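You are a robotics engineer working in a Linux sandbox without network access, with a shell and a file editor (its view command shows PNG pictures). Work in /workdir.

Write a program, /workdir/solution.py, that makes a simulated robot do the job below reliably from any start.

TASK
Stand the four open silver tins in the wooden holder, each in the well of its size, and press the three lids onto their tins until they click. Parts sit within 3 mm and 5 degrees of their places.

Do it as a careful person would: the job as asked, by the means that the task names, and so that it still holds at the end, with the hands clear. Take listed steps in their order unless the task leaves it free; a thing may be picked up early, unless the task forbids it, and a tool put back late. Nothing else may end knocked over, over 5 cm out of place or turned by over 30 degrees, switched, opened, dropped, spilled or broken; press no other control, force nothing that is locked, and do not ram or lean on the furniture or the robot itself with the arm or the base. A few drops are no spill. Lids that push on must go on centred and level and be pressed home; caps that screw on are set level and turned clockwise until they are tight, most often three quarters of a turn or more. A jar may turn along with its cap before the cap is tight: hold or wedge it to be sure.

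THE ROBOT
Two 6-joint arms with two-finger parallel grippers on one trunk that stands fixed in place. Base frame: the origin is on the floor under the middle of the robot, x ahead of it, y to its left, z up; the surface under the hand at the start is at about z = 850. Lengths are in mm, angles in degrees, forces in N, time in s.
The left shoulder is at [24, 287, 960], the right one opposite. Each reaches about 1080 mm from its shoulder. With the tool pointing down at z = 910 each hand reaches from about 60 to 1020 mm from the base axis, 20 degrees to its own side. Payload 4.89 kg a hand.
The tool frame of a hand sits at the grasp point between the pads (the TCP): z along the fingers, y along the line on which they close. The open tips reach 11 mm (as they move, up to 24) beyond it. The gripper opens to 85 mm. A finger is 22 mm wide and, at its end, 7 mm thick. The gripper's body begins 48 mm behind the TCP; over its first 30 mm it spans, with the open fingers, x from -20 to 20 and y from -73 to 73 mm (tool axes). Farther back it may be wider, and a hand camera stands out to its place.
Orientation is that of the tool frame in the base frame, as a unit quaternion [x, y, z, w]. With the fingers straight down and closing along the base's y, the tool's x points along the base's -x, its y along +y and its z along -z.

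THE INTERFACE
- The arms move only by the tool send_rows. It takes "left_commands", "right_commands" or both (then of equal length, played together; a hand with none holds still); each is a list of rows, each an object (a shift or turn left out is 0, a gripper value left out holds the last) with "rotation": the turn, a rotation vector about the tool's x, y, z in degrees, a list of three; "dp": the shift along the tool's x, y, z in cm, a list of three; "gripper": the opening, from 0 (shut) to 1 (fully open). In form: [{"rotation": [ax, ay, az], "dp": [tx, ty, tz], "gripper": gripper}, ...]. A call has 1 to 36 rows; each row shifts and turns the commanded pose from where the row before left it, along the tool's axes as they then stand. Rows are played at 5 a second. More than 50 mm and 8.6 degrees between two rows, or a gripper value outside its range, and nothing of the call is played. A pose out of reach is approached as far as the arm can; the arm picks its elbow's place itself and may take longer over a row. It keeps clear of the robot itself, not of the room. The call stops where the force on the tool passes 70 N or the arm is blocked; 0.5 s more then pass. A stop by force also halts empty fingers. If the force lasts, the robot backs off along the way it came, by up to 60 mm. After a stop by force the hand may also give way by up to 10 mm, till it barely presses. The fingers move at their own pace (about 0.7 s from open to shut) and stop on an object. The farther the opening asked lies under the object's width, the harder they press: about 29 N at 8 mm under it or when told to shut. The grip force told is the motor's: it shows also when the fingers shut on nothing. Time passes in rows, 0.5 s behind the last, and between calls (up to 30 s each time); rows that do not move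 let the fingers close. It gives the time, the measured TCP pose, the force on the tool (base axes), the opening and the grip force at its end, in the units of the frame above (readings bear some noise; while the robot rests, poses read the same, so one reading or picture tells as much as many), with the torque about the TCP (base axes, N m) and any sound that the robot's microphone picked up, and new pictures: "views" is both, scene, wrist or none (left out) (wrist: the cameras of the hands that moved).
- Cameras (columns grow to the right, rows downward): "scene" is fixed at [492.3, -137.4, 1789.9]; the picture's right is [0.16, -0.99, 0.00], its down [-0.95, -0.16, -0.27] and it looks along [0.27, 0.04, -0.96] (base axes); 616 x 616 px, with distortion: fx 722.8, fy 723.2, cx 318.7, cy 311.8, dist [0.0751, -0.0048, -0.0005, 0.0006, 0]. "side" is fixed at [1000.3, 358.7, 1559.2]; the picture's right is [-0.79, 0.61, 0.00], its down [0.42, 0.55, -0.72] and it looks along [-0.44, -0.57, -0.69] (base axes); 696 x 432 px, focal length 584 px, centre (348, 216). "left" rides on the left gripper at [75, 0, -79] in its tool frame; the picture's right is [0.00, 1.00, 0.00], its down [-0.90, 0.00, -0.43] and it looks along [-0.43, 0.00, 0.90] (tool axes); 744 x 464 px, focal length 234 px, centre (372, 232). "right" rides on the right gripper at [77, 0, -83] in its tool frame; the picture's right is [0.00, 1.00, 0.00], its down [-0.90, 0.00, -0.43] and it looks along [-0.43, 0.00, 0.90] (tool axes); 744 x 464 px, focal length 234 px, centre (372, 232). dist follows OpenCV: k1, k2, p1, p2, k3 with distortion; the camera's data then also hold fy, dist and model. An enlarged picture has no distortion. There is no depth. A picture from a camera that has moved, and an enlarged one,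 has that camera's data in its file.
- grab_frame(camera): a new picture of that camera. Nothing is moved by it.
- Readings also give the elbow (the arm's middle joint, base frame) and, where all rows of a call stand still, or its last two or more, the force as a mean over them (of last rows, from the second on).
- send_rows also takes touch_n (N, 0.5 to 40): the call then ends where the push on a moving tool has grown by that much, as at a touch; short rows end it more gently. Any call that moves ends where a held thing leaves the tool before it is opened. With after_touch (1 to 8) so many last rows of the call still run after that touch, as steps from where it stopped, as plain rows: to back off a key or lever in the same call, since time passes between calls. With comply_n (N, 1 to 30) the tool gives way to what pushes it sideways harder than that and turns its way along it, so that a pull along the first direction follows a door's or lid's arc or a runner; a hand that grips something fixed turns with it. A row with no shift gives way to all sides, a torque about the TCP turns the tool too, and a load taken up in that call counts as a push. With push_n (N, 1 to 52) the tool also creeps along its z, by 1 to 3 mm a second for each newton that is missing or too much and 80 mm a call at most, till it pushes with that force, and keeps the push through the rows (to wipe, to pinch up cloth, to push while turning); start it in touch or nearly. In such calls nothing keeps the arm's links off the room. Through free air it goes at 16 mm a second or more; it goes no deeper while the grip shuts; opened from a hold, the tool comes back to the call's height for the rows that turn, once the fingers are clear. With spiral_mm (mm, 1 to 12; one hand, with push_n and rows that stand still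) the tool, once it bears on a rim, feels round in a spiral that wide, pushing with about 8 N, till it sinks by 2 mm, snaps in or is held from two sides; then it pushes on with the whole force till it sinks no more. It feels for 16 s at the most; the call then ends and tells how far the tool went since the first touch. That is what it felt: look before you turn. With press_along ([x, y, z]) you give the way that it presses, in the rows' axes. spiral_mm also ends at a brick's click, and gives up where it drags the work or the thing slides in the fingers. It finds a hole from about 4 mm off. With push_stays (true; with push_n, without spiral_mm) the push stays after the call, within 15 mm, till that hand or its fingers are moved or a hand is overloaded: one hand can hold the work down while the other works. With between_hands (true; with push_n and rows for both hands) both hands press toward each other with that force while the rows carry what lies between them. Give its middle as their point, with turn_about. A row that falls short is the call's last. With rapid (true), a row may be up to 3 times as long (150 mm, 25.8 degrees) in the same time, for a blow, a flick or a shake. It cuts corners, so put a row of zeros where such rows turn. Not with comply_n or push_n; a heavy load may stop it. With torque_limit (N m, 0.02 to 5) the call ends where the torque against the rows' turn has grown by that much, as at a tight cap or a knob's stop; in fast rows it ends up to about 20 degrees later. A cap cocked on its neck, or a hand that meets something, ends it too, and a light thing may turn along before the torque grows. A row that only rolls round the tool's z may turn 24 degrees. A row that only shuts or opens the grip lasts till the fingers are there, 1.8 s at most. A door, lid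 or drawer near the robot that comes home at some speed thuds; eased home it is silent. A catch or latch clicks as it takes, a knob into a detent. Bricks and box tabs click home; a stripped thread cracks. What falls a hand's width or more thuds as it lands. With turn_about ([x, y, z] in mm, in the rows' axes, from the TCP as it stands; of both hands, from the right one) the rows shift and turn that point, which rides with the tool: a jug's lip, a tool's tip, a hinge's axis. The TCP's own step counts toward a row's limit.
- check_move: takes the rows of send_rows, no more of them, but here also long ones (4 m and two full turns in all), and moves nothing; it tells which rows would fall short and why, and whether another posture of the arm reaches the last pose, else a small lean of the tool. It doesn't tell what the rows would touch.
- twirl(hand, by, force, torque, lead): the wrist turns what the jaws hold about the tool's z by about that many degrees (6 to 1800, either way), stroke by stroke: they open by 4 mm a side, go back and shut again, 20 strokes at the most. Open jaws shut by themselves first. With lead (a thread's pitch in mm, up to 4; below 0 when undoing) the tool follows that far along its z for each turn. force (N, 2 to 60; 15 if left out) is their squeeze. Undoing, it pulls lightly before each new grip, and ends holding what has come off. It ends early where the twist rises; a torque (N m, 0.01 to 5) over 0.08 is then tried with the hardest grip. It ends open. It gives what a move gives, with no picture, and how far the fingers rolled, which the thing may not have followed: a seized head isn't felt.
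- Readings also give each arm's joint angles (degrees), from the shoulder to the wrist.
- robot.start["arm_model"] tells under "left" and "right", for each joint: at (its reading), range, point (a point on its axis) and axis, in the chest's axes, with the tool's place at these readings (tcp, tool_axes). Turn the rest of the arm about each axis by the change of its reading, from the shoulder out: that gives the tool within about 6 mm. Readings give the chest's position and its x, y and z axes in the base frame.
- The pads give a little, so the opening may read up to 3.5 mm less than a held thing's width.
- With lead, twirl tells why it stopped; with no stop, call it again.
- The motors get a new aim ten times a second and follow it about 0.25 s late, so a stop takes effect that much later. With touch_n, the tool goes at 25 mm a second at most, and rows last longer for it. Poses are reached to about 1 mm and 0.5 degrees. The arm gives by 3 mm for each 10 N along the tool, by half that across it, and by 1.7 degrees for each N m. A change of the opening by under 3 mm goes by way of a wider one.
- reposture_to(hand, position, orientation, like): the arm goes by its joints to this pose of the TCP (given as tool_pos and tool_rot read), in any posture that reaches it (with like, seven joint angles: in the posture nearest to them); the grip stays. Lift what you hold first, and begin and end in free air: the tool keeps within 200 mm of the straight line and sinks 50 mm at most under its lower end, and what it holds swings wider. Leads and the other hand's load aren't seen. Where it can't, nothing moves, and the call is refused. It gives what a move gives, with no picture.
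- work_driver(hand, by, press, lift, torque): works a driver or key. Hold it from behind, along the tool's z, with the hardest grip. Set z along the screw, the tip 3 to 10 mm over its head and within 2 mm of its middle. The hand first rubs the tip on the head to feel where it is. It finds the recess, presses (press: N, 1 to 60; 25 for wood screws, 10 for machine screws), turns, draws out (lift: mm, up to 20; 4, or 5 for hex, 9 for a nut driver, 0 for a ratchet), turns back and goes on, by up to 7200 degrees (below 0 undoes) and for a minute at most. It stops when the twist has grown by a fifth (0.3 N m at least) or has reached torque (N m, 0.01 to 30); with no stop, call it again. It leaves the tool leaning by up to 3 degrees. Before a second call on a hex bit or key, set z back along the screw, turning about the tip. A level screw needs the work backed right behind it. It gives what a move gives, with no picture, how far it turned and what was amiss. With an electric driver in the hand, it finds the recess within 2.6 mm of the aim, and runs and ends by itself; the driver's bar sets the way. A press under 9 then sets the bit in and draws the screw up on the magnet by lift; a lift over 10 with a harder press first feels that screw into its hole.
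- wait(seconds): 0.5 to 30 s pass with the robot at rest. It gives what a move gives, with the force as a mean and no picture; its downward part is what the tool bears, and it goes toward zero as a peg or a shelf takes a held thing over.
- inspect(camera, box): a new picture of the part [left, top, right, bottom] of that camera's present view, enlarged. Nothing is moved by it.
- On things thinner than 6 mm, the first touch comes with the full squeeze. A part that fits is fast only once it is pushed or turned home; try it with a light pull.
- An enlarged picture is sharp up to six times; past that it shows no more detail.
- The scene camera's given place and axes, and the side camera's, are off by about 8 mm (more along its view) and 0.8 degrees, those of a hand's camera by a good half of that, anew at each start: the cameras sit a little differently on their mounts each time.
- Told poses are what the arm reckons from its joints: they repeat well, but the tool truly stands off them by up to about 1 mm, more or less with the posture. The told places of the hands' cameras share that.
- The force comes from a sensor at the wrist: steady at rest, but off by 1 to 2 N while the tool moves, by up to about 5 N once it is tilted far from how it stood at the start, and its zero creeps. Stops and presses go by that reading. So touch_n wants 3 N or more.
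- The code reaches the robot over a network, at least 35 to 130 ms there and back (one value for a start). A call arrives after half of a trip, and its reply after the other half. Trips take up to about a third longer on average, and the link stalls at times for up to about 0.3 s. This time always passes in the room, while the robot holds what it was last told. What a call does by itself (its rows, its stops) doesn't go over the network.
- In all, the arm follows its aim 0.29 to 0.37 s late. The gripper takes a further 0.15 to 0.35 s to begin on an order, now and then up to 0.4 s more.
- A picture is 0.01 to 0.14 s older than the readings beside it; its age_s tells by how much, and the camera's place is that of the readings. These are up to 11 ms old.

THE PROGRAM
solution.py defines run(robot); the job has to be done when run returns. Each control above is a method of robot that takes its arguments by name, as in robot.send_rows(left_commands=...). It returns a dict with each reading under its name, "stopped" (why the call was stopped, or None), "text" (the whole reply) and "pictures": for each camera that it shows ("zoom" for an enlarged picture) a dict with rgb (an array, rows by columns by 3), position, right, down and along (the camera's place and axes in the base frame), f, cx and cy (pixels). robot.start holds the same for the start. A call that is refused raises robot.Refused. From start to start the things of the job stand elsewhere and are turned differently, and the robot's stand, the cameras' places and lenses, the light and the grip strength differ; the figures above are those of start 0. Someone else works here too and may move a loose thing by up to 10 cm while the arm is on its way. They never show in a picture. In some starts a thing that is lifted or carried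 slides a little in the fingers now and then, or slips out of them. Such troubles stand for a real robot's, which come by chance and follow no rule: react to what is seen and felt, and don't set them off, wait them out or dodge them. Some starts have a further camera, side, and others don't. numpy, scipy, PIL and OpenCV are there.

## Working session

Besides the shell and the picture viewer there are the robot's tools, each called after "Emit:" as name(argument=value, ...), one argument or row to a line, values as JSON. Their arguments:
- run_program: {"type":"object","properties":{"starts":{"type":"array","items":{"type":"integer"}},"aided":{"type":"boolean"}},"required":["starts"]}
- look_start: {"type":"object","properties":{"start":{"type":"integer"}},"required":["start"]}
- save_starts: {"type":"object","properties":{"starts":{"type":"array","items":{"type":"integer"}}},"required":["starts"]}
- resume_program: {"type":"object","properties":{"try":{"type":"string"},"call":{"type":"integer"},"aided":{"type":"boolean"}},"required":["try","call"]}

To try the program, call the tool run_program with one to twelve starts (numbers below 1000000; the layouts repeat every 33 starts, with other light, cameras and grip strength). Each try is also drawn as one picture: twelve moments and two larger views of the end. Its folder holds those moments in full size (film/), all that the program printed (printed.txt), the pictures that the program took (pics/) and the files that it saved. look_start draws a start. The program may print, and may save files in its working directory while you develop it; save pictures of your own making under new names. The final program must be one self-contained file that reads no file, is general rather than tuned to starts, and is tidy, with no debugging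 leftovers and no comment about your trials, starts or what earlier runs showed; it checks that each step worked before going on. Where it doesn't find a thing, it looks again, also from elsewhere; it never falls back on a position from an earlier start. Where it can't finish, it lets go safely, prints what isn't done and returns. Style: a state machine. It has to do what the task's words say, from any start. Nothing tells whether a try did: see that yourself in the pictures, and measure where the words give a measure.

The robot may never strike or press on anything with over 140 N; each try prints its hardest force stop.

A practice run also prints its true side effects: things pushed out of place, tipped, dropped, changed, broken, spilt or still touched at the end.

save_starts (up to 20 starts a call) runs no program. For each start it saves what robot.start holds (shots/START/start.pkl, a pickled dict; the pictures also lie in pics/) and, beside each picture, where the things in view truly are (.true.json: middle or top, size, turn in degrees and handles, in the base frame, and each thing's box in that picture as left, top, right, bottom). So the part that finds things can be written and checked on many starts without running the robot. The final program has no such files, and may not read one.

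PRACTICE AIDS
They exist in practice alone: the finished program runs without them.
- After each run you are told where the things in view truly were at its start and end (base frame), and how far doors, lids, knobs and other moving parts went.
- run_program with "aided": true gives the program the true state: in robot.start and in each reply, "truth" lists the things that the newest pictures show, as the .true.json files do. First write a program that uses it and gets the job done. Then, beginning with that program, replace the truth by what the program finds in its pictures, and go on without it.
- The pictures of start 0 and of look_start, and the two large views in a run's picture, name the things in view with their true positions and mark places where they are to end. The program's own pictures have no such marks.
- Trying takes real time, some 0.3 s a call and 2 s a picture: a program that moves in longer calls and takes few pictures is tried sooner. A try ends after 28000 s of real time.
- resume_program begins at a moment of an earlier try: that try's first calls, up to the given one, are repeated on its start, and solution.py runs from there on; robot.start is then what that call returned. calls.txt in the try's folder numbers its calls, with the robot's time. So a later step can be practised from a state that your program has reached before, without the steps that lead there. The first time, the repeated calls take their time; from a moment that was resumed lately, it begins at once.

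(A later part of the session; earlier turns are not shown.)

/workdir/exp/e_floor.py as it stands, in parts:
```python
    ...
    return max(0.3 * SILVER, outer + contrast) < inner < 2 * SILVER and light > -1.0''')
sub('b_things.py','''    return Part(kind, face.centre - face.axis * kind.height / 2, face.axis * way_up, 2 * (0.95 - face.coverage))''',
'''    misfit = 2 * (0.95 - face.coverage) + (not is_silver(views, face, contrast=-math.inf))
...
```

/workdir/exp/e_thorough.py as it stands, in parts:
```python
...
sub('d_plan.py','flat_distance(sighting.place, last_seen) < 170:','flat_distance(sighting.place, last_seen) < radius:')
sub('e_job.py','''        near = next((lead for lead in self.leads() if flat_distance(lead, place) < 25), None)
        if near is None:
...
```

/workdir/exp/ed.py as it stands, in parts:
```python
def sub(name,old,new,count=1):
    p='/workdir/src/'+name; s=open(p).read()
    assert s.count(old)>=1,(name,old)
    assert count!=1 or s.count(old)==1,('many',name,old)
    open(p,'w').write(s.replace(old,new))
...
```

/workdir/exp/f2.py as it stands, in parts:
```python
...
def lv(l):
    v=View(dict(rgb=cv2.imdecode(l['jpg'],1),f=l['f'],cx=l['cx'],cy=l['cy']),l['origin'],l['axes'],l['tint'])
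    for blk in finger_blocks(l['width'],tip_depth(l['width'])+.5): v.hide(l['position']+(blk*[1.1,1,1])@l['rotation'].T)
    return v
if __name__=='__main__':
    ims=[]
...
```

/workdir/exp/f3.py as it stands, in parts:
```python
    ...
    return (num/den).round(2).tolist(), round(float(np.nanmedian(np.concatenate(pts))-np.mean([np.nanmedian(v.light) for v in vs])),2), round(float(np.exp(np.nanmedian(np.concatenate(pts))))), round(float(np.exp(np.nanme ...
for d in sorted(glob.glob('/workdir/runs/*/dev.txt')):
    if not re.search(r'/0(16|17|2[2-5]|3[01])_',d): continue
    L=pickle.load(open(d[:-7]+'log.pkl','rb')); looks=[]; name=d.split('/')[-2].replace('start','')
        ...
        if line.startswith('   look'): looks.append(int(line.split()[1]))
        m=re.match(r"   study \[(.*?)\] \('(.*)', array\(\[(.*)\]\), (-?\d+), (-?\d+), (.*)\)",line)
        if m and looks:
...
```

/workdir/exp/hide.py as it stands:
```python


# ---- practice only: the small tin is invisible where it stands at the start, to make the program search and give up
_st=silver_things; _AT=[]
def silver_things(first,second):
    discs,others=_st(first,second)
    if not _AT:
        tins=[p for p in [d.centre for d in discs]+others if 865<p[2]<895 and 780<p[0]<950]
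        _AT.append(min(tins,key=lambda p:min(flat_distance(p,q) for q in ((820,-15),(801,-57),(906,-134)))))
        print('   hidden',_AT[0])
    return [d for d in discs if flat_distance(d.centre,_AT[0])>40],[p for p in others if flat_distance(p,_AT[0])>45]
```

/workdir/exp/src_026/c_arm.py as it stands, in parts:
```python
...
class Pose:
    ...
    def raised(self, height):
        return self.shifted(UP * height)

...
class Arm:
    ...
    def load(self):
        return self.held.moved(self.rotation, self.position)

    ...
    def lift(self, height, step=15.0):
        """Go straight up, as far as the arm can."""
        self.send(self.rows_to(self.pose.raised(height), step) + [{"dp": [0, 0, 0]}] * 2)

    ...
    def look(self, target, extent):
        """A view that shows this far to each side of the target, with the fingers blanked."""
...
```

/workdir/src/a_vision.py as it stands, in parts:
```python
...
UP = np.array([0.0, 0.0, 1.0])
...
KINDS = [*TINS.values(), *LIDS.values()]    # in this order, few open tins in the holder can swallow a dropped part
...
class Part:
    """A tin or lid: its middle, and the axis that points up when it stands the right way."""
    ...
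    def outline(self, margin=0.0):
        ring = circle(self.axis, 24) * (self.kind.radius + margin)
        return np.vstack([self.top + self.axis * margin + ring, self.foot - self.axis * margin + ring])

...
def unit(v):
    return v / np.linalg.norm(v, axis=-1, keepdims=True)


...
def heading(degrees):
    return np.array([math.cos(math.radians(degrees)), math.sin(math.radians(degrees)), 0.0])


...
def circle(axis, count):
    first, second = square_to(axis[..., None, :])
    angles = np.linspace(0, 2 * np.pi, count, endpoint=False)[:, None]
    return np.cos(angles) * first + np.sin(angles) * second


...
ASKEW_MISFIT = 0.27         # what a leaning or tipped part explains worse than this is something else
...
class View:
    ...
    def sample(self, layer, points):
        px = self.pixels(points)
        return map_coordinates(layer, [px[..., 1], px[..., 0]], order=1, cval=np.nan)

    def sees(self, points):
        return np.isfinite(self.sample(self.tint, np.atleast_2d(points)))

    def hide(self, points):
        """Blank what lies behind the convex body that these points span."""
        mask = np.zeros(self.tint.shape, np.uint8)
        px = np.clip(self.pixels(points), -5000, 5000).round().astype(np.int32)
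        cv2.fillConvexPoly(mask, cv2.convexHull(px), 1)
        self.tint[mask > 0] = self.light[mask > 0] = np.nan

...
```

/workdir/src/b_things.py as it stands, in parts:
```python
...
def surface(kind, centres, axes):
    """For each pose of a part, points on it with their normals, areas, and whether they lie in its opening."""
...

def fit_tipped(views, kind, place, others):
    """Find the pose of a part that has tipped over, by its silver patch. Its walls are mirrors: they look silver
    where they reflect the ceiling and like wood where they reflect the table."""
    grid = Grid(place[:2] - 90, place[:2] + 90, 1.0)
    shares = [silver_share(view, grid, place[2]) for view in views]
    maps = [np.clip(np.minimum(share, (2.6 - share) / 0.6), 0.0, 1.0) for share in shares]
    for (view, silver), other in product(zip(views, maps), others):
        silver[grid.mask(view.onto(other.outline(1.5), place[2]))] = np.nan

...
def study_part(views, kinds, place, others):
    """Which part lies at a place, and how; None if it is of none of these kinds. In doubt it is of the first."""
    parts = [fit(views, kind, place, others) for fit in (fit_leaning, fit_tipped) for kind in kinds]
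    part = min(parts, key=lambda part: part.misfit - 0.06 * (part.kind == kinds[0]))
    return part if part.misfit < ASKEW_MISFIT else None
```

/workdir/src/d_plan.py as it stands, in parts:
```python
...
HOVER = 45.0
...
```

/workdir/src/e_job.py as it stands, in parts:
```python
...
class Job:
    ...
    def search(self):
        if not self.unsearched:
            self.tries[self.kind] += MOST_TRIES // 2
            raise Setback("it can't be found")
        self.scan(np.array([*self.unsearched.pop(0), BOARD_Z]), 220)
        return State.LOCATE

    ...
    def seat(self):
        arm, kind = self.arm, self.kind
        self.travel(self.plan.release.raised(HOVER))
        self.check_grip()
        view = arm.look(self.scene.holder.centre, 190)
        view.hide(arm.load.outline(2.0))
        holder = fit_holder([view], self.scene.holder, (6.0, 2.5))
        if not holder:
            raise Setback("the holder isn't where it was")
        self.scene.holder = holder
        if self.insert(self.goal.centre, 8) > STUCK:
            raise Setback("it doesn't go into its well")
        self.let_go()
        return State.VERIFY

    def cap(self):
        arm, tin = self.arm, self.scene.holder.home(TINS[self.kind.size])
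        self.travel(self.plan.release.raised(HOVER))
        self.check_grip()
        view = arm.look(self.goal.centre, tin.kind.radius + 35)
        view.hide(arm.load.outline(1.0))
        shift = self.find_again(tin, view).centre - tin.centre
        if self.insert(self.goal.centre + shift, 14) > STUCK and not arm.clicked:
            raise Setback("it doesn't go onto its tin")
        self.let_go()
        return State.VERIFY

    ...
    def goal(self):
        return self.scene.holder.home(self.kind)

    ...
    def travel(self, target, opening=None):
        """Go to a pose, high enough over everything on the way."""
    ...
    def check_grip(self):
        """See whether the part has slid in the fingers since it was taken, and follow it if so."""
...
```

```bash
cd /workdir && cat src/c_arm.py; cat exp/replay.py
```

```text
# ---------------------------------------------------------------------------------------------
# The arms
# ---------------------------------------------------------------------------------------------

FULL_OPENING = 85.0
PAD_HALF = 11.0
ARM_SPAN, WRIST_OFFSET, WRIST_LINK, HAND_LENGTH = 806.0, 127.0, 100.0, 242.0
CAMERA_AT = np.array([76.7, 0.0, -83.0])
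CAMERA_AXES = np.array([[0.0, 1.0, 0.0], [-0.9031, 0.0, -0.4295], [-0.4295, 0.0, 0.9031]]).T

# Edges of one fully open finger in the tool frame: two ends, and the direction off the finger.
FINGER_EDGES = np.array([[[9.3, 44.0, 10.1], [9.3, 48.5, 10.1], [0, 0, 1]],
                         [[-11.6, 43.2, 5.0], [-11.6, 43.2, -22.0], [0, -1, 0]],
                         [[6.0, 43.2, 11.75], [-6.0, 43.2, 11.75], [0, -1, 0]],
                         [[11.0, 49.56, 6.5], [11.0, 49.56, 2.0], [0, 1, 0]]])


class Setback(Exception):
    """A step didn't go as planned."""


@dataclass(frozen=True)
class Pose:
    """A hand's pose. At yaw 0 the camera is on the robot's side; a positive lean points the fingers away from it."""
    position: np.ndarray
    yaw: float = 0.0
    lean: float = 0.0

    @cached_property
    def rotation(self):
        return turn(UP, self.yaw) @ turn([0, 1, 0], -self.lean) @ np.diag([-1.0, 1.0, -1.0])

    def place(self, points):
        return self.position + points @ self.rotation.T

    def shifted(self, shift):
        return replace(self, position=self.position + shift)

    def raised(self, height):
        return self.shifted(UP * height)

    def toward(self, other, share):
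        return Pose(self.position + (other.position - self.position) * share,
                    self.yaw + (other.yaw - self.yaw) * share, self.lean + (other.lean - self.lean) * share)

    def bringing(self, point, target):
        """The pose, turned like this one, that has a point of the tool frame at the target."""
        return replace(self, position=target - self.rotation @ point)


def tip_depth(opening):
    """How far the fingertips reach beyond the TCP."""
    return float(np.interp(opening, [0, 15, 28, 36, 45, 57, 70, 85], [24.1, 24.6, 24.1, 23.2, 22, 19.8, 16.4, 11]))


def finger_blocks(opening, tip):
    """Pads, their backings and the linkages, as blocks of points in the tool frame."""
    for side in (1, -1):
        inner = side * opening / 2
        yield lattice(np.linspace(-PAD_HALF, PAD_HALF, 5), inner + side * np.array([0, 3.5, 7]), [tip, tip - 35])
        yield lattice([-9, 0, 9], inner + side * np.array([7, 14]), [tip - 8, tip - 20, tip - 35])
        yield lattice([-20, 0, 20], inner + side * np.array([5, 18, 31]), [tip - 35, -48])


def hand_points(opening, tip):
    """Points on the outside of the whole hand, in the tool frame."""
    body = lattice([-20, 0, 20], np.linspace(-60, 60, 9), [-48, -65])
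    wrist = lattice([-42, 0, 42], np.linspace(-45, 45, 7), [-80, -110, -140])
    camera = CAMERA_AT + lattice([-24, -8, 8, 24], [-24, 0, 24], [4, -26]) @ CAMERA_AXES.T
    return np.vstack([*finger_blocks(opening, tip), body, wrist, camera])


def fingertip_pixels(grey):
    """The ends of the two dark fingers that reach up into the picture from its sides."""
    dark = cv2.morphologyEx((grey < 0.62 * np.median(grey[:150])).astype(np.uint8), cv2.MORPH_OPEN, np.ones((9, 9)))
    labels, (height, width), tips = cv2.connectedComponents(dark)[1], grey.shape, []
    for columns in (np.arange(width // 3), width - 1 - np.arange(width // 3)):
        at_border = np.bincount(labels[height // 3:height * 3 // 4, columns[:width // 8]].ravel(), minlength=2)
        finger = labels[:, columns] == 1 + at_border[1:].argmax()
        wide = np.flatnonzero(finger.sum(1) > 20)
        if not len(wide):
            raise Setback("the fingers don't show in the picture")
        tips.append([columns[finger[wide[0]:wide[0] + 3].any(0)].mean(), wide[0]])
    return np.array(tips)


def calibrate_camera(picture):
    """The camera's true place and axes in the tool frame, from a picture of the open fingers."""
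    view = View(picture, CAMERA_AT, CAMERA_AXES)
    grey = np.exp(view.light) - 8.0
    edges = np.concatenate([FINGER_EDGES * [1, -1, 1], FINGER_EDGES])
    tips = fingertip_pixels(grey)

    def mount(change):
        view.origin = CAMERA_AT + change[:3]
        view.axes = CAMERA_AXES @ Rotation.from_rotvec(np.radians(change[3:])).as_matrix()

    def tip_misses(shift):
        mount(np.append(shift, np.zeros(3)))
        return (view.pixels(edges[[0, 4], :2].mean(1)) - tips).ravel()

    def edge_misses(change, traces):
        mount(change)
        misses = [change[3:] / 0.45]
        for (first, last), trace in zip(view.pixels(edges[:, :2]), traces):
            misses.append((trace - first) @ unit((last - first)[::-1] * [1, -1]) / 0.6)
        return np.concatenate(misses)

    change = np.append(least_squares(tip_misses, np.zeros(3)).x, np.zeros(3))
    for span in (2.5, 1.2):
        mount(change)
        traces = []
        for first, last, outward in edges:
            found, _, good = view.edges(-grey, np.linspace(first, last, 16), np.tile(outward, (16, 1)), span, 10.0)
            traces.append(view.pixels(found[good]))
        fit = least_squares(edge_misses, change, args=(traces,), loss="soft_l1")
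        change = fit.x
    if len(fit.fun) < 70 or np.median(np.abs(fit.fun)) > 1.5 or np.linalg.norm(change[:3]) > 35:
        raise Setback("the fingers' edges don't fit")
    mount(change)
    return view.origin, view.axes, float(np.median(view.tint[:150]))


class Arm:
    """One arm with its hand and camera. Moves are reckoned from the measured pose."""

    def __init__(self, robot, name):
        self.robot, self.name = robot, name
        self.side = 1 if name == "left" else -1
        self.base = np.add(robot.start["chest position"], robot.start["arm_model"][name]["point"][0])
        self.lens = robot.start["pictures"][name]
        self.camera_at, self.camera_axes, self.table_tint = CAMERA_AT, CAMERA_AXES, None
        self.held = None            # the part in the fingers, in the tool frame
        self.clicked = False
        self.read(robot.start)

    def read(self, reply):
        self.position = np.array(reply[f"{self.name}_tool_pos"], float)
        self.rotation = Rotation.from_quat(reply[f"{self.name}_tool_rot"]).as_matrix()
        self.width = float(reply[f"{self.name}_width"])
        self.clicked |= "snap" in str(reply.get("heard"))

    @property
    def pose(self):
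        yaw, fingers = wrap(bearing(self.rotation[:, 1]) - 90), self.rotation[:, 2]
        return Pose(self.position, yaw, math.degrees(math.atan2(fingers @ heading(yaw), -fingers[2])))

    @property
    def load(self):
        return self.held.moved(self.rotation, self.position)

    def above(self, pose):
        return self.position[2] - pose.position[2]

    def azimuth(self, point):
        """The direction in which the arm stretches when its wrist is over a point."""
        span = max(flat_distance(point, self.base), WRIST_OFFSET)
        return bearing(point - self.base) + self.side * math.degrees(math.asin(WRIST_OFFSET / span))

    def stretch(self, pose):
        """How far a pose puts the wrist's first joint from the shoulder."""
        wrist = pose.place(-UP * HAND_LENGTH)
        azimuth = self.azimuth(wrist)
        joint = wrist - WRIST_LINK * unit(np.cross(pose.rotation[:, 2], heading(azimuth + 90))) - self.base
        return math.hypot(joint @ heading(azimuth), joint[2])

    def reaches(self, pose):
        twist = pose.yaw - self.azimuth(pose.place(-UP * HAND_LENGTH))
        return 250 < self.stretch(pose) < ARM_SPAN and abs(twist) < 150

    def send(self, rows, **settings):
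        """Play rows; returns whether they were stopped early."""
        reply = self.robot.send_rows(**{f"{self.name}_commands": rows}, **settings)
        self.read(reply)
        if self.held and self.width < 2 * self.held.kind.radius - 5:
            self.held = None
            raise Setback("it slipped out of the fingers")
        return bool(reply["stopped"])

    def rows_to(self, target, step):
        start, position, rotation, rows = self.pose, self.position, self.rotation, []
        swing = math.hypot(target.yaw - start.yaw, target.lean - start.lean)
        count = min(34, math.ceil(max(np.linalg.norm(target.position - position) / step, swing / 7.5, 1)))
        for k in range(count):
            pose = start.toward(target, (k + 1) / count)
            rows.append({"dp": (rotation.T @ (pose.position - position) / 10).tolist(),
                         "rotation": np.degrees(Rotation.from_matrix(rotation.T @ pose.rotation).as_rotvec()).tolist()})
            position, rotation = pose.position, pose.rotation
        return rows

    def move(self, target, step=45.0, opening=None):
        rows = self.rows_to(target, step) + [{"dp": [0, 0, 0]}] * 2
        if opening is not None:
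            rows[0]["gripper"] = min(1.0, opening / FULL_OPENING)
        self.send(rows)
        askew = math.degrees(Rotation.from_matrix(self.rotation.T @ target.rotation).magnitude())
        if np.linalg.norm(self.position - target.position) > 12 or askew > 6:
            raise Setback(f"the {self.name} arm didn't get where it was sent")

    def lift(self, height, step=15.0):
        """Go straight up, as far as the arm can."""
        self.send(self.rows_to(self.pose.raised(height), step) + [{"dp": [0, 0, 0]}] * 2)

    def feel(self, target, step, force=4.0):
        """Move slowly, and stop at a touch; returns whether there was one."""
        return self.send(self.rows_to(target, step) + [{"dp": [0, 0, 0]}], touch_n=force)

    def work_in(self):
        """Feel round for the opening below, and push the held part down into it."""
        self.send([{"dp": [0, 0, 0]}] * 3, push_n=8, spiral_mm=4, press_along=(self.rotation.T @ -UP).tolist())

    def grip(self, opening):
        self.held = None
        self.send([{"gripper": min(1.0, opening / FULL_OPENING)}] * 2)

    def take(self, part, grasp):
        """From above the grasp, feel down to it and shut the fingers on the part."""
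        self.move(grasp.raised(2 * part.half_height + 8), step=15)
        self.feel(grasp, step=3)
        if self.above(grasp) > 2.0:
            raise Setback("the fingers met something on the way down")
        self.grip(0)
        if abs(self.width + 0.8 - 2 * part.kind.radius) > 2.0:
            raise Setback(f"the fingers hold something {self.width:.0f} mm wide")
        self.held = part.moved(self.rotation.T, -self.rotation.T @ self.position)
        self.held.centre[1] = 0.0

    def picture(self, point, half_width):
        """An enlarged picture around a point of the tool frame; the half width is in pixels."""
        size = np.array(self.lens["rgb"].shape[1::-1])
        local = (point - self.camera_at) @ self.camera_axes
        half = np.clip(half_width, size[0] / 12, size[0] / 2) * size / size[0]
        middle = np.clip(size / 2 + self.lens["f"] * local[:2] / local[2], half, size - half)
        box = np.round([*(middle - half), *(middle + half)]).astype(int).tolist()
        return self.robot.inspect(camera=self.name, box=box)["pictures"]["zoom"]

    def calibrate(self):
        self.camera_at, self.camera_axes, self.table_tint = calibrate_camera(self.picture(-8 * UP, 150))

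    def look(self, target, extent):
        """A view that shows this far to each side of the target, with the fingers blanked."""
        point = self.rotation.T @ (target - self.position)
        picture = self.picture(point, self.lens["f"] * extent / np.linalg.norm(point - self.camera_at))
        view = View(picture, self.position + self.rotation @ self.camera_at, self.rotation @ self.camera_axes,
                    self.table_tint)
        for block in finger_blocks(self.width, tip_depth(self.width) + 0.5):
            view.hide(self.position + (block * [1.1, 1.0, 1.0]) @ self.rotation.T)
        return view

    def rim_patterns(self, shifts, tilts):
        """Picture the held part. For each tilt and shift that it may have undergone in the fingers,
        give the pattern of edges across where its rim would then be."""
        held, patterns = self.held, []
        view = self.look(self.load.top, held.kind.radius + 25)
        layer = 4 * view.tint if held.kind.is_lid else view.light
        radii = held.kind.radius + np.linspace(-4.5, 0.5, 15)
        band = held.top - held.centre + circle(held.axis, 60)[:, None] * radii[None, :, None]
        for tilt in tilts:
            points = held.centre + np.array(shifts)[:, None, None] + band @ turn([0, 1, 0], tilt).T
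            slopes = np.diff(view.sample(layer, self.position + points @ self.rotation.T), axis=-1)
            patterns.append(np.tanh(np.nan_to_num(slopes) / 0.15).reshape(len(shifts), -1))
        return unit(np.array(patterns) + 1e-9)
"""Views of a final-build run, rebuilt from its saved pictures."""
import sys,glob,json,cv2,numpy as np
exec(''.join(open(p).read() for p in sorted(glob.glob('/workdir/src/[a-z]_*.py'))))
np.set_printoptions(precision=1,suppress=True,linewidth=180)
def picture(p):
    j=json.load(open(p[:-3]+'json')); j['rgb']=cv2.imread(p)[...,::-1].copy(); return j
def frame(j): return np.array(j['position']),np.array([j['right'],j['down'],j['along']]).T
class Run:
    def __init__(s,r):
        s.ps=sorted(glob.glob(f'/workdir/runs/{r}/pics/*_zoom.png')); s.cal={}
        for i,(h,side) in enumerate((('right',-1),('left',1))):
            j=picture(s.ps[i]); o,A=frame(j); tool=Pose(np.array([440.,side*250,970.]))
            told=(tool.rotation.T@(o-tool.position),tool.rotation.T@A)
            s.cal[h]=told,calibrate_camera(j)
    def tool(s,i,h):
        (at,ax),_=s.cal[h]; o,A=frame(picture(s.ps[i])); R=A@ax.T; return o-R@at,R
    def view(s,i,h,width=85):
        _,(at,ax,tint)=s.cal[h]; p,R=s.tool(i,h); v=View(picture(s.ps[i]),p+R@at,R@ax,tint)
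        for b in finger_blocks(width,tip_depth(width)+.5): v.hide(p+(b*[1.1,1,1])@R.T)
        return v
```

```bash
cd /workdir && cat > exp/f4.py <<'EOF'
from f2 import *
import re
from multiprocessing import Pool
K={str(k):k for k in KINDS}
def black(vs,p):
    points,normals,areas,opening=surface(p.kind,p.centre[None],p.axis[None]); points,normals=points[0],normals[0]
    res=[]
    for keep in (~opening,np.ones_like(opening)):
        num=np.zeros(3); den=0
        for v in vs:
            w=areas*keep*np.maximum(0,-np.sum(unit(points-v.origin)*normals,-1))
            l=v.sample(v.light,points)-np.nanmedian(v.light); w=w*np.isfinite(l)
            num+=[w[l<t].sum() for t in(-.7,-.9,-1.1)]; den+=w.sum()
        res.append((num/den).round(2).tolist())
    return res
def one(d):
    out=[];L=None; looks=[]; name=d.split('/')[-2].replace('start','')
    for line in open(d):
        if line.startswith('=='): looks=[]
        if line.startswith('   look'): looks.append(int(line.split()[1]))
        m=re.match(r"   study \[(.*?)\] \('(.*)', array\(\[(.*)\]\), (-?\d+), (-?\d+), (.*)\)",line)
        if m and looks:
            L=L or pickle.load(open(d[:-7]+'log.pkl','rb'))
            t,b=int(m[4]),int(m[5]); p=Part(K[m[2]],np.array(eval(m[3])),heading(b)*math.sin(math.radians(t))+UP*math.cos(math.radians(t)))
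            out.append((*black([lv(L[i]) for i in looks],p),name,m[2],t,p.centre.round().tolist()))
    return out
if __name__=='__main__':
    ds=[d for d in sorted(glob.glob('/workdir/runs/*/dev.txt')) if re.search(r'/0(16|17|2[2-5]|3[01])_',d)]
    out=sum(Pool(4).map(one,ds),[])
    out.sort(key=lambda o:-o[0][1]); print(len(out)); [print(o) for o in out[:20]]
    print([o for o in out if o[2].startswith('031')])
EOF
PYTHONPATH=exp timeout 500 python3 exp/f4.py; nproc
```

```text
2Traceback (most recent call last):
  File "/workdir/exp/f4.py", line 1, in <module>
    from f2 import *
  File "/workdir/exp/f2.py", line 1, in <module>
    from replay import *
  File "/workdir/exp/replay.py", line 2, in <module>
    import sys,glob,json,cv2,numpy as np
ModuleNotFoundError: No module named 'cv2'
```

```bash
cd /workdir && echo "PYTHONPATH=$PYTHONPATH"; sed -i 's/Pool(4)/Pool(2)/' exp/f4.py; timeout 550 python3 exp/f4.py
```

```text
82
([0.85, 0.42, 0.06], [0.74, 0.47, 0.21], '031_135', 'small tin', 55, [661.0, 335.0, 867.0])
([0.87, 0.36, 0.09], [0.71, 0.44, 0.21], '031_135', 'small tin', 55, [660.0, 335.0, 867.0])
([0.33, 0.33, 0.3], [0.4, 0.4, 0.37], '031_142', 'small tin', 41, [814.0, -389.0, 868.0])
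([0.28, 0.28, 0.25], [0.38, 0.38, 0.35], '031_142', 'small tin', 42, [813.0, -390.0, 869.0])
([0.25, 0.25, 0.22], [0.36, 0.36, 0.33], '031_142', 'small tin', 42, [814.0, -389.0, 870.0])
([0.23, 0.23, 0.23], [0.36, 0.36, 0.35], '030_154', 'small tin', 41, [745.0, -387.0, 866.0])
([0.19, 0.19, 0.18], [0.34, 0.33, 0.32], '031_142', 'small tin', 41, [814.0, -390.0, 868.0])
([0.2, 0.07, 0.02], [0.52, 0.19, 0.05], '016_12', 'small tin', 4, [927.0, -220.0, 870.0])
([0.06, 0.06, 0.03], [0.29, 0.28, 0.23], '023_16', 'tiny tin', 97, [948.0, 16.0, 862.0])
([0.07, 0.05, 0.04], [0.07, 0.05, 0.04], '022_4', 'tiny tin', 159, [842.0, 64.0, 859.0])
([0.07, 0.05, 0.03], [0.28, 0.25, 0.21], '023_16', 'tiny tin', 97, [946.0, 16.0, 862.0])
([0.08, 0.03, 0.0], [0.18, 0.06, 0.01], '017_99', 'tiny tin', 38, [722.0, -321.0, 866.0])
([0.14, 0.03, 0.01], [0.36, 0.22, 0.13], '030_146', 'small tin', 5, [847.0, -37.0, 871.0])
([0.09, 0.02, 0.0], [0.39, 0.13, 0.02], '016_0', 'tiny tin', 40, [722.0, -320.0, 866.0])
([0.05, 0.02, 0.01], [0.05, 0.02, 0.01], '024_20', 'tiny lid', 53, [835.0, 126.0, 882.0])
([0.03, 0.02, 0.01], [0.03, 0.02, 0.01], '024_23', 'tiny lid', 36, [783.0, 119.0, 881.0])
([0.09, 0.02, 0.01], [0.62, 0.42, 0.2], '030_154', 'small tin', 11, [856.0, -163.0, 870.0])
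([0.01, 0.01, 0.0], [0.01, 0.01, 0.0], '022_4', 'small lid', 43, [790.0, 61.0, 864.0])
([0.01, 0.01, 0.0], [0.01, 0.01, 0.0], '022_4', 'small lid', 42, [790.0, 61.0, 864.0])
([0.01, 0.01, 0.01], [0.01, 0.01, 0.01], '022_4', 'small lid', 43, [790.0, 61.0, 864.0])
[([0.85, 0.42, 0.06], [0.74, 0.47, 0.21], '031_135', 'small tin', 55, [661.0, 335.0, 867.0]), ([0.87, 0.36, 0.09], [0.71, 0.44, 0.21], '031_135', 'small tin', 55, [660.0, 335.0, 867.0]), ([0.33, 0.33, 0.3], [0.4, 0.4, 0.37], '031_142', 'small tin', 41, [814.0, -389.0, 868.0]), ([0.28, 0.28, 0.25], [0.38, 0.38, 0.35], '031_142', 'small tin', 42, [813.0, -390.0, 869.0]), ([0.25, 0.25, 0.22], [0.36, 0.36, 0.33], '031_142', 'small tin', 42, [814.0, -389.0, 870.0]), ([0.19, 0.19, 0.18], [0.34, 0.33, 0.32], '031_142', 'small tin', 41, [814.0, -390.0, 868.0])]
```

```bash
cd /workdir && cat > exp/e_black.py <<'EOF'
from ed import *
sub('b_things.py','''def fit_tipped(views''','''def is_black(views, part):
    """Whether more of a part's outside looks black than bright metal ever does."""
    points, normals, areas, opening = surface(part.kind, part.centre[None], part.axis[None])
    facing = np.array([np.maximum(0.0, -np.sum(unit(points - view.origin) * normals, -1)) for view in views])
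    light = np.array([view.sample(view.light, points) - np.nanmedian(view.light) for view in views])
    weights = areas * ~opening * facing
    return weights[light < -0.9].sum() > 0.13 * weights[np.isfinite(light)].sum()


def fit_tipped(views''')
sub('b_things.py','''    part = min(parts, key=lambda part: part.misfit - 0.06 * (part.kind == kinds[0]))
    return part if part.misfit < ASKEW_MISFIT else None''','''    part = min(parts, key=lambda part: part.misfit - 0.06 * (part.kind == kinds[0]))
    return part if part.misfit < ASKEW_MISFIT and not is_black(views, part) else None''')
sub('c_arm.py','''    def rim_patterns(self''','''    def look_past_load(self, target, extent, margin):
        """A view in which the held part is blanked too, with this margin."""
        view = self.look(target, extent)
        view.hide(self.load.outline(margin))
        return view

    def rim_patterns(self''')
sub('e_job.py','''        arm, kind = self.arm, self.kind
        self.travel(self.plan.release.raised(HOVER))
        self.check_grip()
        view = arm.look(self.scene.holder.centre, 190)
        view.hide(arm.load.outline(2.0))
''','''        self.travel(self.plan.release.raised(HOVER))
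        self.check_grip()
        view = self.arm.look_past_load(self.scene.holder.centre, 190, 2.0)
''')
sub('e_job.py','''        view = arm.look(self.goal.centre, tin.kind.radius + 35)
        view.hide(arm.load.outline(1.0))
''','''        view = arm.look_past_load(self.goal.centre, tin.kind.radius + 35, 1.0)
        if view.sees(tin.top + circle(UP, 72) * tin.kind.radius).mean() < 0.5:
            arm.lift(15)        # from higher up, the lid hides less of the tin
            view = arm.look_past_load(self.goal.centre, tin.kind.radius + 35, 1.0)
''')
EOF
python3 exp/e_black.py && awk 'length>120' src/[a-z]_*.py; cat src/dev.py | head -110; cat exp/ev.sh
./build.sh dev exp/hide.py
```

```text
# ---- development logger
import pickle as _pk, traceback as _tb
np.set_printoptions(precision=1, suppress=True, linewidth=200)
_LOG=[]; _J=[None]; _TR={}
def _wrap_state(name):
    f=getattr(Job,name)
    def g(self):
        _J[0]=self; self._state=name
        print(f'== {name} {self.kind} t={getattr(self.robot,"_t",0)} n={getattr(self.robot,"_n",0)}')
        return f(self)
    setattr(Job,name,g)
for _s in State:
    if _s is not State.DONE: _wrap_state(_s.name.lower())
_look=Arm.look
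def _look2(self,target,extent):
    v=_look(self,target,extent); pic=self._pic
    _LOG.append(dict(state=_J[0]._state,kind=str(_J[0].kind),hand=self.name,jpg=cv2.imencode('.png',pic['rgb'])[1],f=pic['f'],cx=pic['cx'],cy=pic['cy'],origin=v.origin,axes=v.axes,tint=self.table_tint,position=self.position,rotation=self.rotation,width=self.width,target=target,extent=extent,truth=dict(_TR),held=self.held and (self.held.centre,self.held.axis)))
    print('   look',len(_LOG)-1,self.name,self.position)
    return v
Arm.look=_look2
_picture=Arm.picture
def _picture2(self,*a):
    self._pic=_picture(self,*a); return self._pic
Arm.picture=_picture2
_cal=Arm.calibrate
def _cal2(self):
    try: _cal(self); print('   cal',self.name,self.camera_at-CAMERA_AT,np.degrees(Rotation.from_matrix(CAMERA_AXES.T@self.camera_axes).as_rotvec()).round(2).tolist(),round(self.table_tint,2))
    except Setback as e: print('   cal failed',e); raise
    finally:
        pic=self._pic; _LOG.append(dict(state='cal',kind='',hand=self.name,jpg=cv2.imencode('.png',pic['rgb'])[1],f=pic['f'],cx=pic['cx'],cy=pic['cy']))
Arm.calibrate=_cal2
_fd=fit_disc
_tk=Arm.take
def _tk2(self,part,grasp):
    if part.centre[2]>1000: print('   handover',part.centre,'tilt %.1f'%part.tilt)
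    _tk(self,part,grasp)
Arm.take=_tk2
def fit_disc(views,centre,radius,spans,*a,**k):
    d=_fd(views,centre,radius,spans,*a,**k)
    if len(views)==1: print('   disc',d and (d.centre-centre,'r %.2f/%.2f sh %.2f'%(d.radius,radius,d.share),d.centre))
    return d
_fh=fit_holder
def fit_holder(views,holder,spans):
    h=_fh(views,holder,spans); print('   holder',h and (h.centre,round(h.yaw,2))); return h
_pm=plan_move
def plan_move(arms,part,goal,obs):
    p=_pm(arms,part,goal,obs); print('   plan',part.centre,'tilt %.0f brg %.0f'%(part.tilt,bearing(part.axis)),p and (p.arm.name,p.grasp.position,round(float(p.grasp.yaw)),round(float(p.grasp.lean)),p.release.position,round(float(p.release.yaw)),round(float(p.release.lean)),p.route.name,round(float(p.cost),1))); return p
_up=Scene.update
def _up2(self,views):
    _up(self,views); print('   scene',[(str(k),p.centre.round().astype(int).tolist(),round(p.tilt),round(float(p.misfit),1)) for k,p in self.parts().items()],'n',len(self.sightings),'bowls',[b[:2].tolist() for b in self.bowls])
Scene.update=_up2
_wt=way_to
def way_to(arm,target):
    w=_wt(arm,target)
    if len(w)>2: print('   bent way',[(p.position,round(float(p.yaw)),round(float(p.lean))) for p in w])
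    return w
_sp=study_part
def study_part(views,kinds,place,others):
    p=_sp(views,kinds,place,others); print('   study',place,p and (str(p.kind),p.centre,round(p.tilt),round(bearing(p.axis)),round(float(p.misfit),2))); return p
_ft=Sighting.fitted
def _ft2(self,fit,kind,others):
    new=(fit,kind) not in self.fits; p=_ft(self,fit,kind,others)
    if new: print('   fit',fit.__name__,kind,self.place,p.centre,round(p.tilt),round(float(p.misfit),2))
    return p
Sighting.fitted=_ft2
_rp=Arm.rim_patterns
def _rp2(self,shifts,tilts):
    p=_rp(self,shifts,tilts)
    if len(tilts)>1:
        c=p@_J[0].rim_pattern; print('   grip','zero %.2f'%c[0,len(shifts)//2],[(t,round(float(x.max()),2),shifts[x.argmax()][::2].tolist()) for t,x in zip(tilts.tolist(),c)][:3])
    return p
Arm.rim_patterns=_rp2
_START={'arm_model': {'left': {'point': [[60.0, 420.0, 0.0]]}, 'right': {'point': [[60.0, -420.0, 0.0]]}}, 'chest position': [0.0, 0.0, 960.0]}
class _Robot:
    def __init__(s,r):
        if 'arm_model' not in r.start or 'right' not in r.start.get('pictures',{}) or 'left' not in r.start['pictures']:
            r.start.update(_START); r.start['pictures']={h:dict(rgb=np.zeros((464,744,3)),f=234.) for h in('left','right')}
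        s._r=r; s._n=0; s._t=0; s.start=r.start; s.Refused=r.Refused; s._note(r.start)
    def _note(s,res):
        for t in res.get('truth') or []: _TR[t['name']]=t
        s._t=res.get('clock',s._t)
    def inspect(s,**k):
        s._n+=1; res=s._r.inspect(**k); s._note(res); return res
    def send_rows(s,**k):
        s._n+=1; res=s._r.send_rows(**k); s._note(res); h='left' if 'left_commands' in k else 'right'
        rows=k[h+'_commands']; ex={a:b for a,b in k.items() if not a.endswith('commands') and a!='press_along'}
        short=[(a,v) for a,v in res.items() if 'reach' in a or 'short' in a]
        if short: print('SHORT call',s._n,res[h+'_tool_pos'],str(short)[30:])
        if ex or res['stopped'] or res.get('heard') or 'dp' not in rows[0]:
            print('   call',s._n,h,ex,res[h+'_tool_pos'],'F',res[h+'_ft_force'],'w',res[h+'_width'],res.get('heard') or '',(res['stopped'] or '')[:60],[v for a,v in res.items() if 'went' in a])
        return res
_run=run
def run(robot):
    import io,contextlib,sys
    buf=io.StringIO(); r=_Robot(robot)
    try:
        with contextlib.redirect_stdout(buf): _run(r)
    except Exception: buf.write(_tb.format_exc())
    finally:
        _pk.dump(_LOG,open('log.pkl','wb')); open('dev.txt','w').write(buf.getvalue())
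        print('\n'.join(l[:160] for l in buf.getvalue().split('\n') if l and not l.startswith(('==','   ')))[-700:],'t',r._t)
#!/bin/bash
# events with look numbers: ev.sh RUN
awk '/^   look/{n=$2} /^   DROP/{print n,$0} /^   plan/{print n,$0} /^   study/{print n,$0} /^[a-zA-Z]/{print n,$0} /^== (turn_over|press)/{print n,$0}' runs/$1/dev.txt | sed "s/np.float64//g; s/array//g; s/  */ /g; s/'//g; s/(\[/[/g; s/\])/]/g" | grep -v "test drop" | cut -c1-${2:-170}
1677 solution.py
```

Emit:
run_program(
  starts=[135,142],
)

```text
start 135: the program ran to its end; ended at 819 s after 342 calls; force stops 0; side effects: none; picture: runs/032_start135/film.png
truly, at the start (base frame, mm): tiny silver tin middle [666.0, -46.0, 873.0], turned -152.0 degrees; small silver tin middle [801.0, -57.0, 873.0], turned -94.0 degrees; silver disc tin middle [731.0, -35.0, 871.0], turned -109.0 degrees; large silver tin middle [771.0, -165.0, 874.0], turned 119.0 degrees; tiny silver lid middle [640.0, 45.0, 855.0], turned -90.0 degrees; small silver lid middle [627.0, 101.0, 855.0], turned -46.0 degrees; large silver lid middle [632.0, 204.0, 855.0], turned -97.0 degrees; glass bowl middle [666.0, -267.0, 890.0], turned -94.0 degrees; small binder clip lever middle [669.0, -277.0, 879.0], turned to -0.0 degrees (shut 0.0, open 160.0); small binder clip jaw middle [665.0, -272.0, 874.0], turned to -0.0 degrees (shut 0.0, open 38.0); small binder clip lever middle [669.0, -277.0, 876.0], turned to -0.0 degrees (shut 0.0, open 160.0); small binder clip middle [665.0, -272.0, 872.0], turned -113.0 degrees; small binder clip jaw middle [685.0, -282.0, 879.0], turned to -0.0 degrees (shut 0.0, open 38.0); small binder clip middle [685.0, -282.0, 877.0], turned 73.0 degrees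; pick-up magnet middle [640.0, 270.0, 872.0], turned -90.0 degrees; kitchen scale tare button middle [664.0, 345.0, 869.0], slid to -0.0 (shut 0.0, open 2.0)
truly, at the end (base frame, mm): tiny silver tin middle [740.0, 181.0, 874.0], turned -133.0 degrees; small silver tin middle [801.0, -57.0, 873.0], turned -94.0 degrees; silver disc tin middle [811.0, 182.0, 873.0], turned -89.0 degrees; large silver tin middle [812.0, 109.0, 876.0], turned 149.0 degrees; tiny silver lid middle [740.0, 181.0, 881.0], turned -30.0 degrees; small silver lid middle [627.0, 101.0, 855.0], turned -46.0 degrees; large silver lid middle [812.0, 109.0, 884.0], turned -37.0 degrees; kitchen scale tare button middle [664.0, 345.0, 869.0], slid to -0.0 (shut 0.0, open 2.0); pick-up magnet middle [640.0, 270.0, 872.0], turned -90.0 degrees; glass bowl middle [666.0, -267.0, 890.0], turned -94.0 degrees; small binder clip lever middle [669.0, -277.0, 879.0], turned to -0.0 degrees (shut 0.0, open 160.0); cell tester test button middle [690.0, 544.0, 876.0], slid to -0.0 (shut 0.0, open 5.0); small binder clip lever middle [669.0, -277.0, 876.0], turned to -0.0 degrees (shut 0.0, open 160.0); small binder clip jaw middle [665.0, -272.0, 874.0], turned to -0.0 degrees (shut 0.0, open 38.0); small binder clip middle [665.0, -272.0, 872.0], turned -113.0 degrees; cell tester middle [669.0, 575.0, 862.0], turned -90.0 degrees
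truly, parts that move: small binder clip lever turns from 0 (shut) to 160 (open) degrees: -0 at the start, -0 to -0 on the way, -0 at the end; small binder clip jaw turns from 0 (shut) to 38 (open) degrees: -0 at the start, -0 to -0 on the way, -0 at the end; small binder clip lever turns from 0 (shut) to 160 (open) degrees: -0 at the start, -0 to -0 on the way, -0 at the end; small binder clip jaw turns from 0 (shut) to 38 (open) degrees: -0 at the start, -0 to -0 on the way, -0 at the end; kitchen scale tare button slides from 0 (shut) to 2 (open) mm: -0 at the start, -0 to -0 on the way, -0 at the end; small binder clip jaw turns from 0 (shut) to 38 (open) degrees: -0 at the start, -0 to -0 on the way, -0 at the end; cell tester test button slides from 0 (shut) to 5 (open) mm: -0 at the start, -0 to -0 on the way, -0 at the end; bend of the ribbon cable turns from -80 (shut) to 80 (open) degrees: 0 at the start, 0 to 0 on the way, 0 at the end
search (small tin): it can't be found
pick (medium tin): the fingers hold something 0 mm wide
search (small tin): it can't be found
Not in place: small tin, small lid. t 818.7

start 142: the program ran to its end; ended at 937 s after 407 calls; force stops 0; side effects: none; picture: runs/032_start142/film.png
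truly, at the start (base frame, mm): tiny silver tin middle [781.0, -280.0, 873.0], turned -176.0 degrees; small silver tin middle [906.0, -134.0, 873.0], turned -137.0 degrees; silver disc tin middle [818.0, -158.0, 871.0], turned -113.0 degrees; large silver tin middle [917.0, -250.0, 874.0], turned -91.0 degrees; tiny silver lid middle [740.0, -55.0, 855.0], turned -90.0 degrees; small silver lid middle [730.0, 5.0, 855.0], turned -82.0 degrees; large silver lid middle [736.0, 106.0, 855.0], turned -77.0 degrees; pick-up magnet middle [740.0, 170.0, 872.0], turned -90.0 degrees; kitchen scale tare button middle [764.0, 245.0, 869.0], slid to -0.0 (shut 0.0, open 2.0); glass bowl middle [799.0, -384.0, 890.0], turned -90.0 degrees
truly, at the end (base frame, mm): tiny silver tin middle [840.0, 80.0, 874.0], turned -96.0 degrees; small silver tin middle [906.0, -134.0, 873.0], turned -137.0 degrees; silver disc tin middle [912.0, 81.0, 873.0], turned -89.0 degrees; large silver tin middle [912.0, 8.0, 876.0], turned -62.0 degrees; tiny silver lid middle [840.0, 80.0, 881.0], turned -124.0 degrees; small silver lid middle [730.0, 5.0, 855.0], turned -82.0 degrees; large silver lid middle [912.0, 8.0, 884.0], turned -126.0 degrees; cell tester middle [769.0, 475.0, 862.0], turned -90.0 degrees; cell tester test button middle [790.0, 444.0, 876.0], slid to -0.0 (shut 0.0, open 5.0); aa battery middle [737.0, 600.0, 857.0], turned -82.0 degrees; glass bowl middle [799.0, -384.0, 890.0], turned -90.0 degrees; small binder clip jaw middle [798.0, -389.0, 874.0], turned to -0.0 degrees (shut 0.0, open 38.0); small binder clip middle [798.0, -388.0, 872.0], turned -109.0 degrees; small binder clip lever middle [802.0, -394.0, 879.0], turned to -0.0 degrees (shut 0.0, open 160.0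); small binder clip lever middle [802.0, -393.0, 876.0], turned to -0.0 degrees (shut 0.0, open 160.0)
truly, parts that move: kitchen scale tare button slides from 0 (shut) to 2 (open) mm: -0 at the start, -0 to -0 on the way, -0 at the end; small binder clip jaw turns from 0 (shut) to 38 (open) degrees: -0 at the start, -0 to -0 on the way, -0 at the end; small binder clip lever turns from 0 (shut) to 160 (open) degrees: -0 at the start, -0 to -0 on the way, -0 at the end; small binder clip lever turns from 0 (shut) to 160 (open) degrees: -0 at the start, -0 to -0 on the way, -0 at the end; small binder clip jaw turns from 0 (shut) to 38 (open) degrees: -0 at the start, -0 to -0 on the way, -0 at the end; small binder clip jaw turns from 0 (shut) to 38 (open) degrees: -0 at the start, -0 to -0 on the way, -0 at the end; cell tester test button slides from 0 (shut) to 5 (open) mm: -0 at the start, -0 to -0 on the way, -0 at the end; small binder clip lever turns from 0 (shut) to 160 (open) degrees: -0 at the start, -0 to -0 on the way, -0 at the end
search (small tin): it can't be found
seat (medium tin): it slipped out of the fingers
pick (small tin): the fingers met something on the way down
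search (small tin): it can't be found
cap (tiny lid): it slipped out of the fingers
Not in place: small tin, small lid. t 936.6
```

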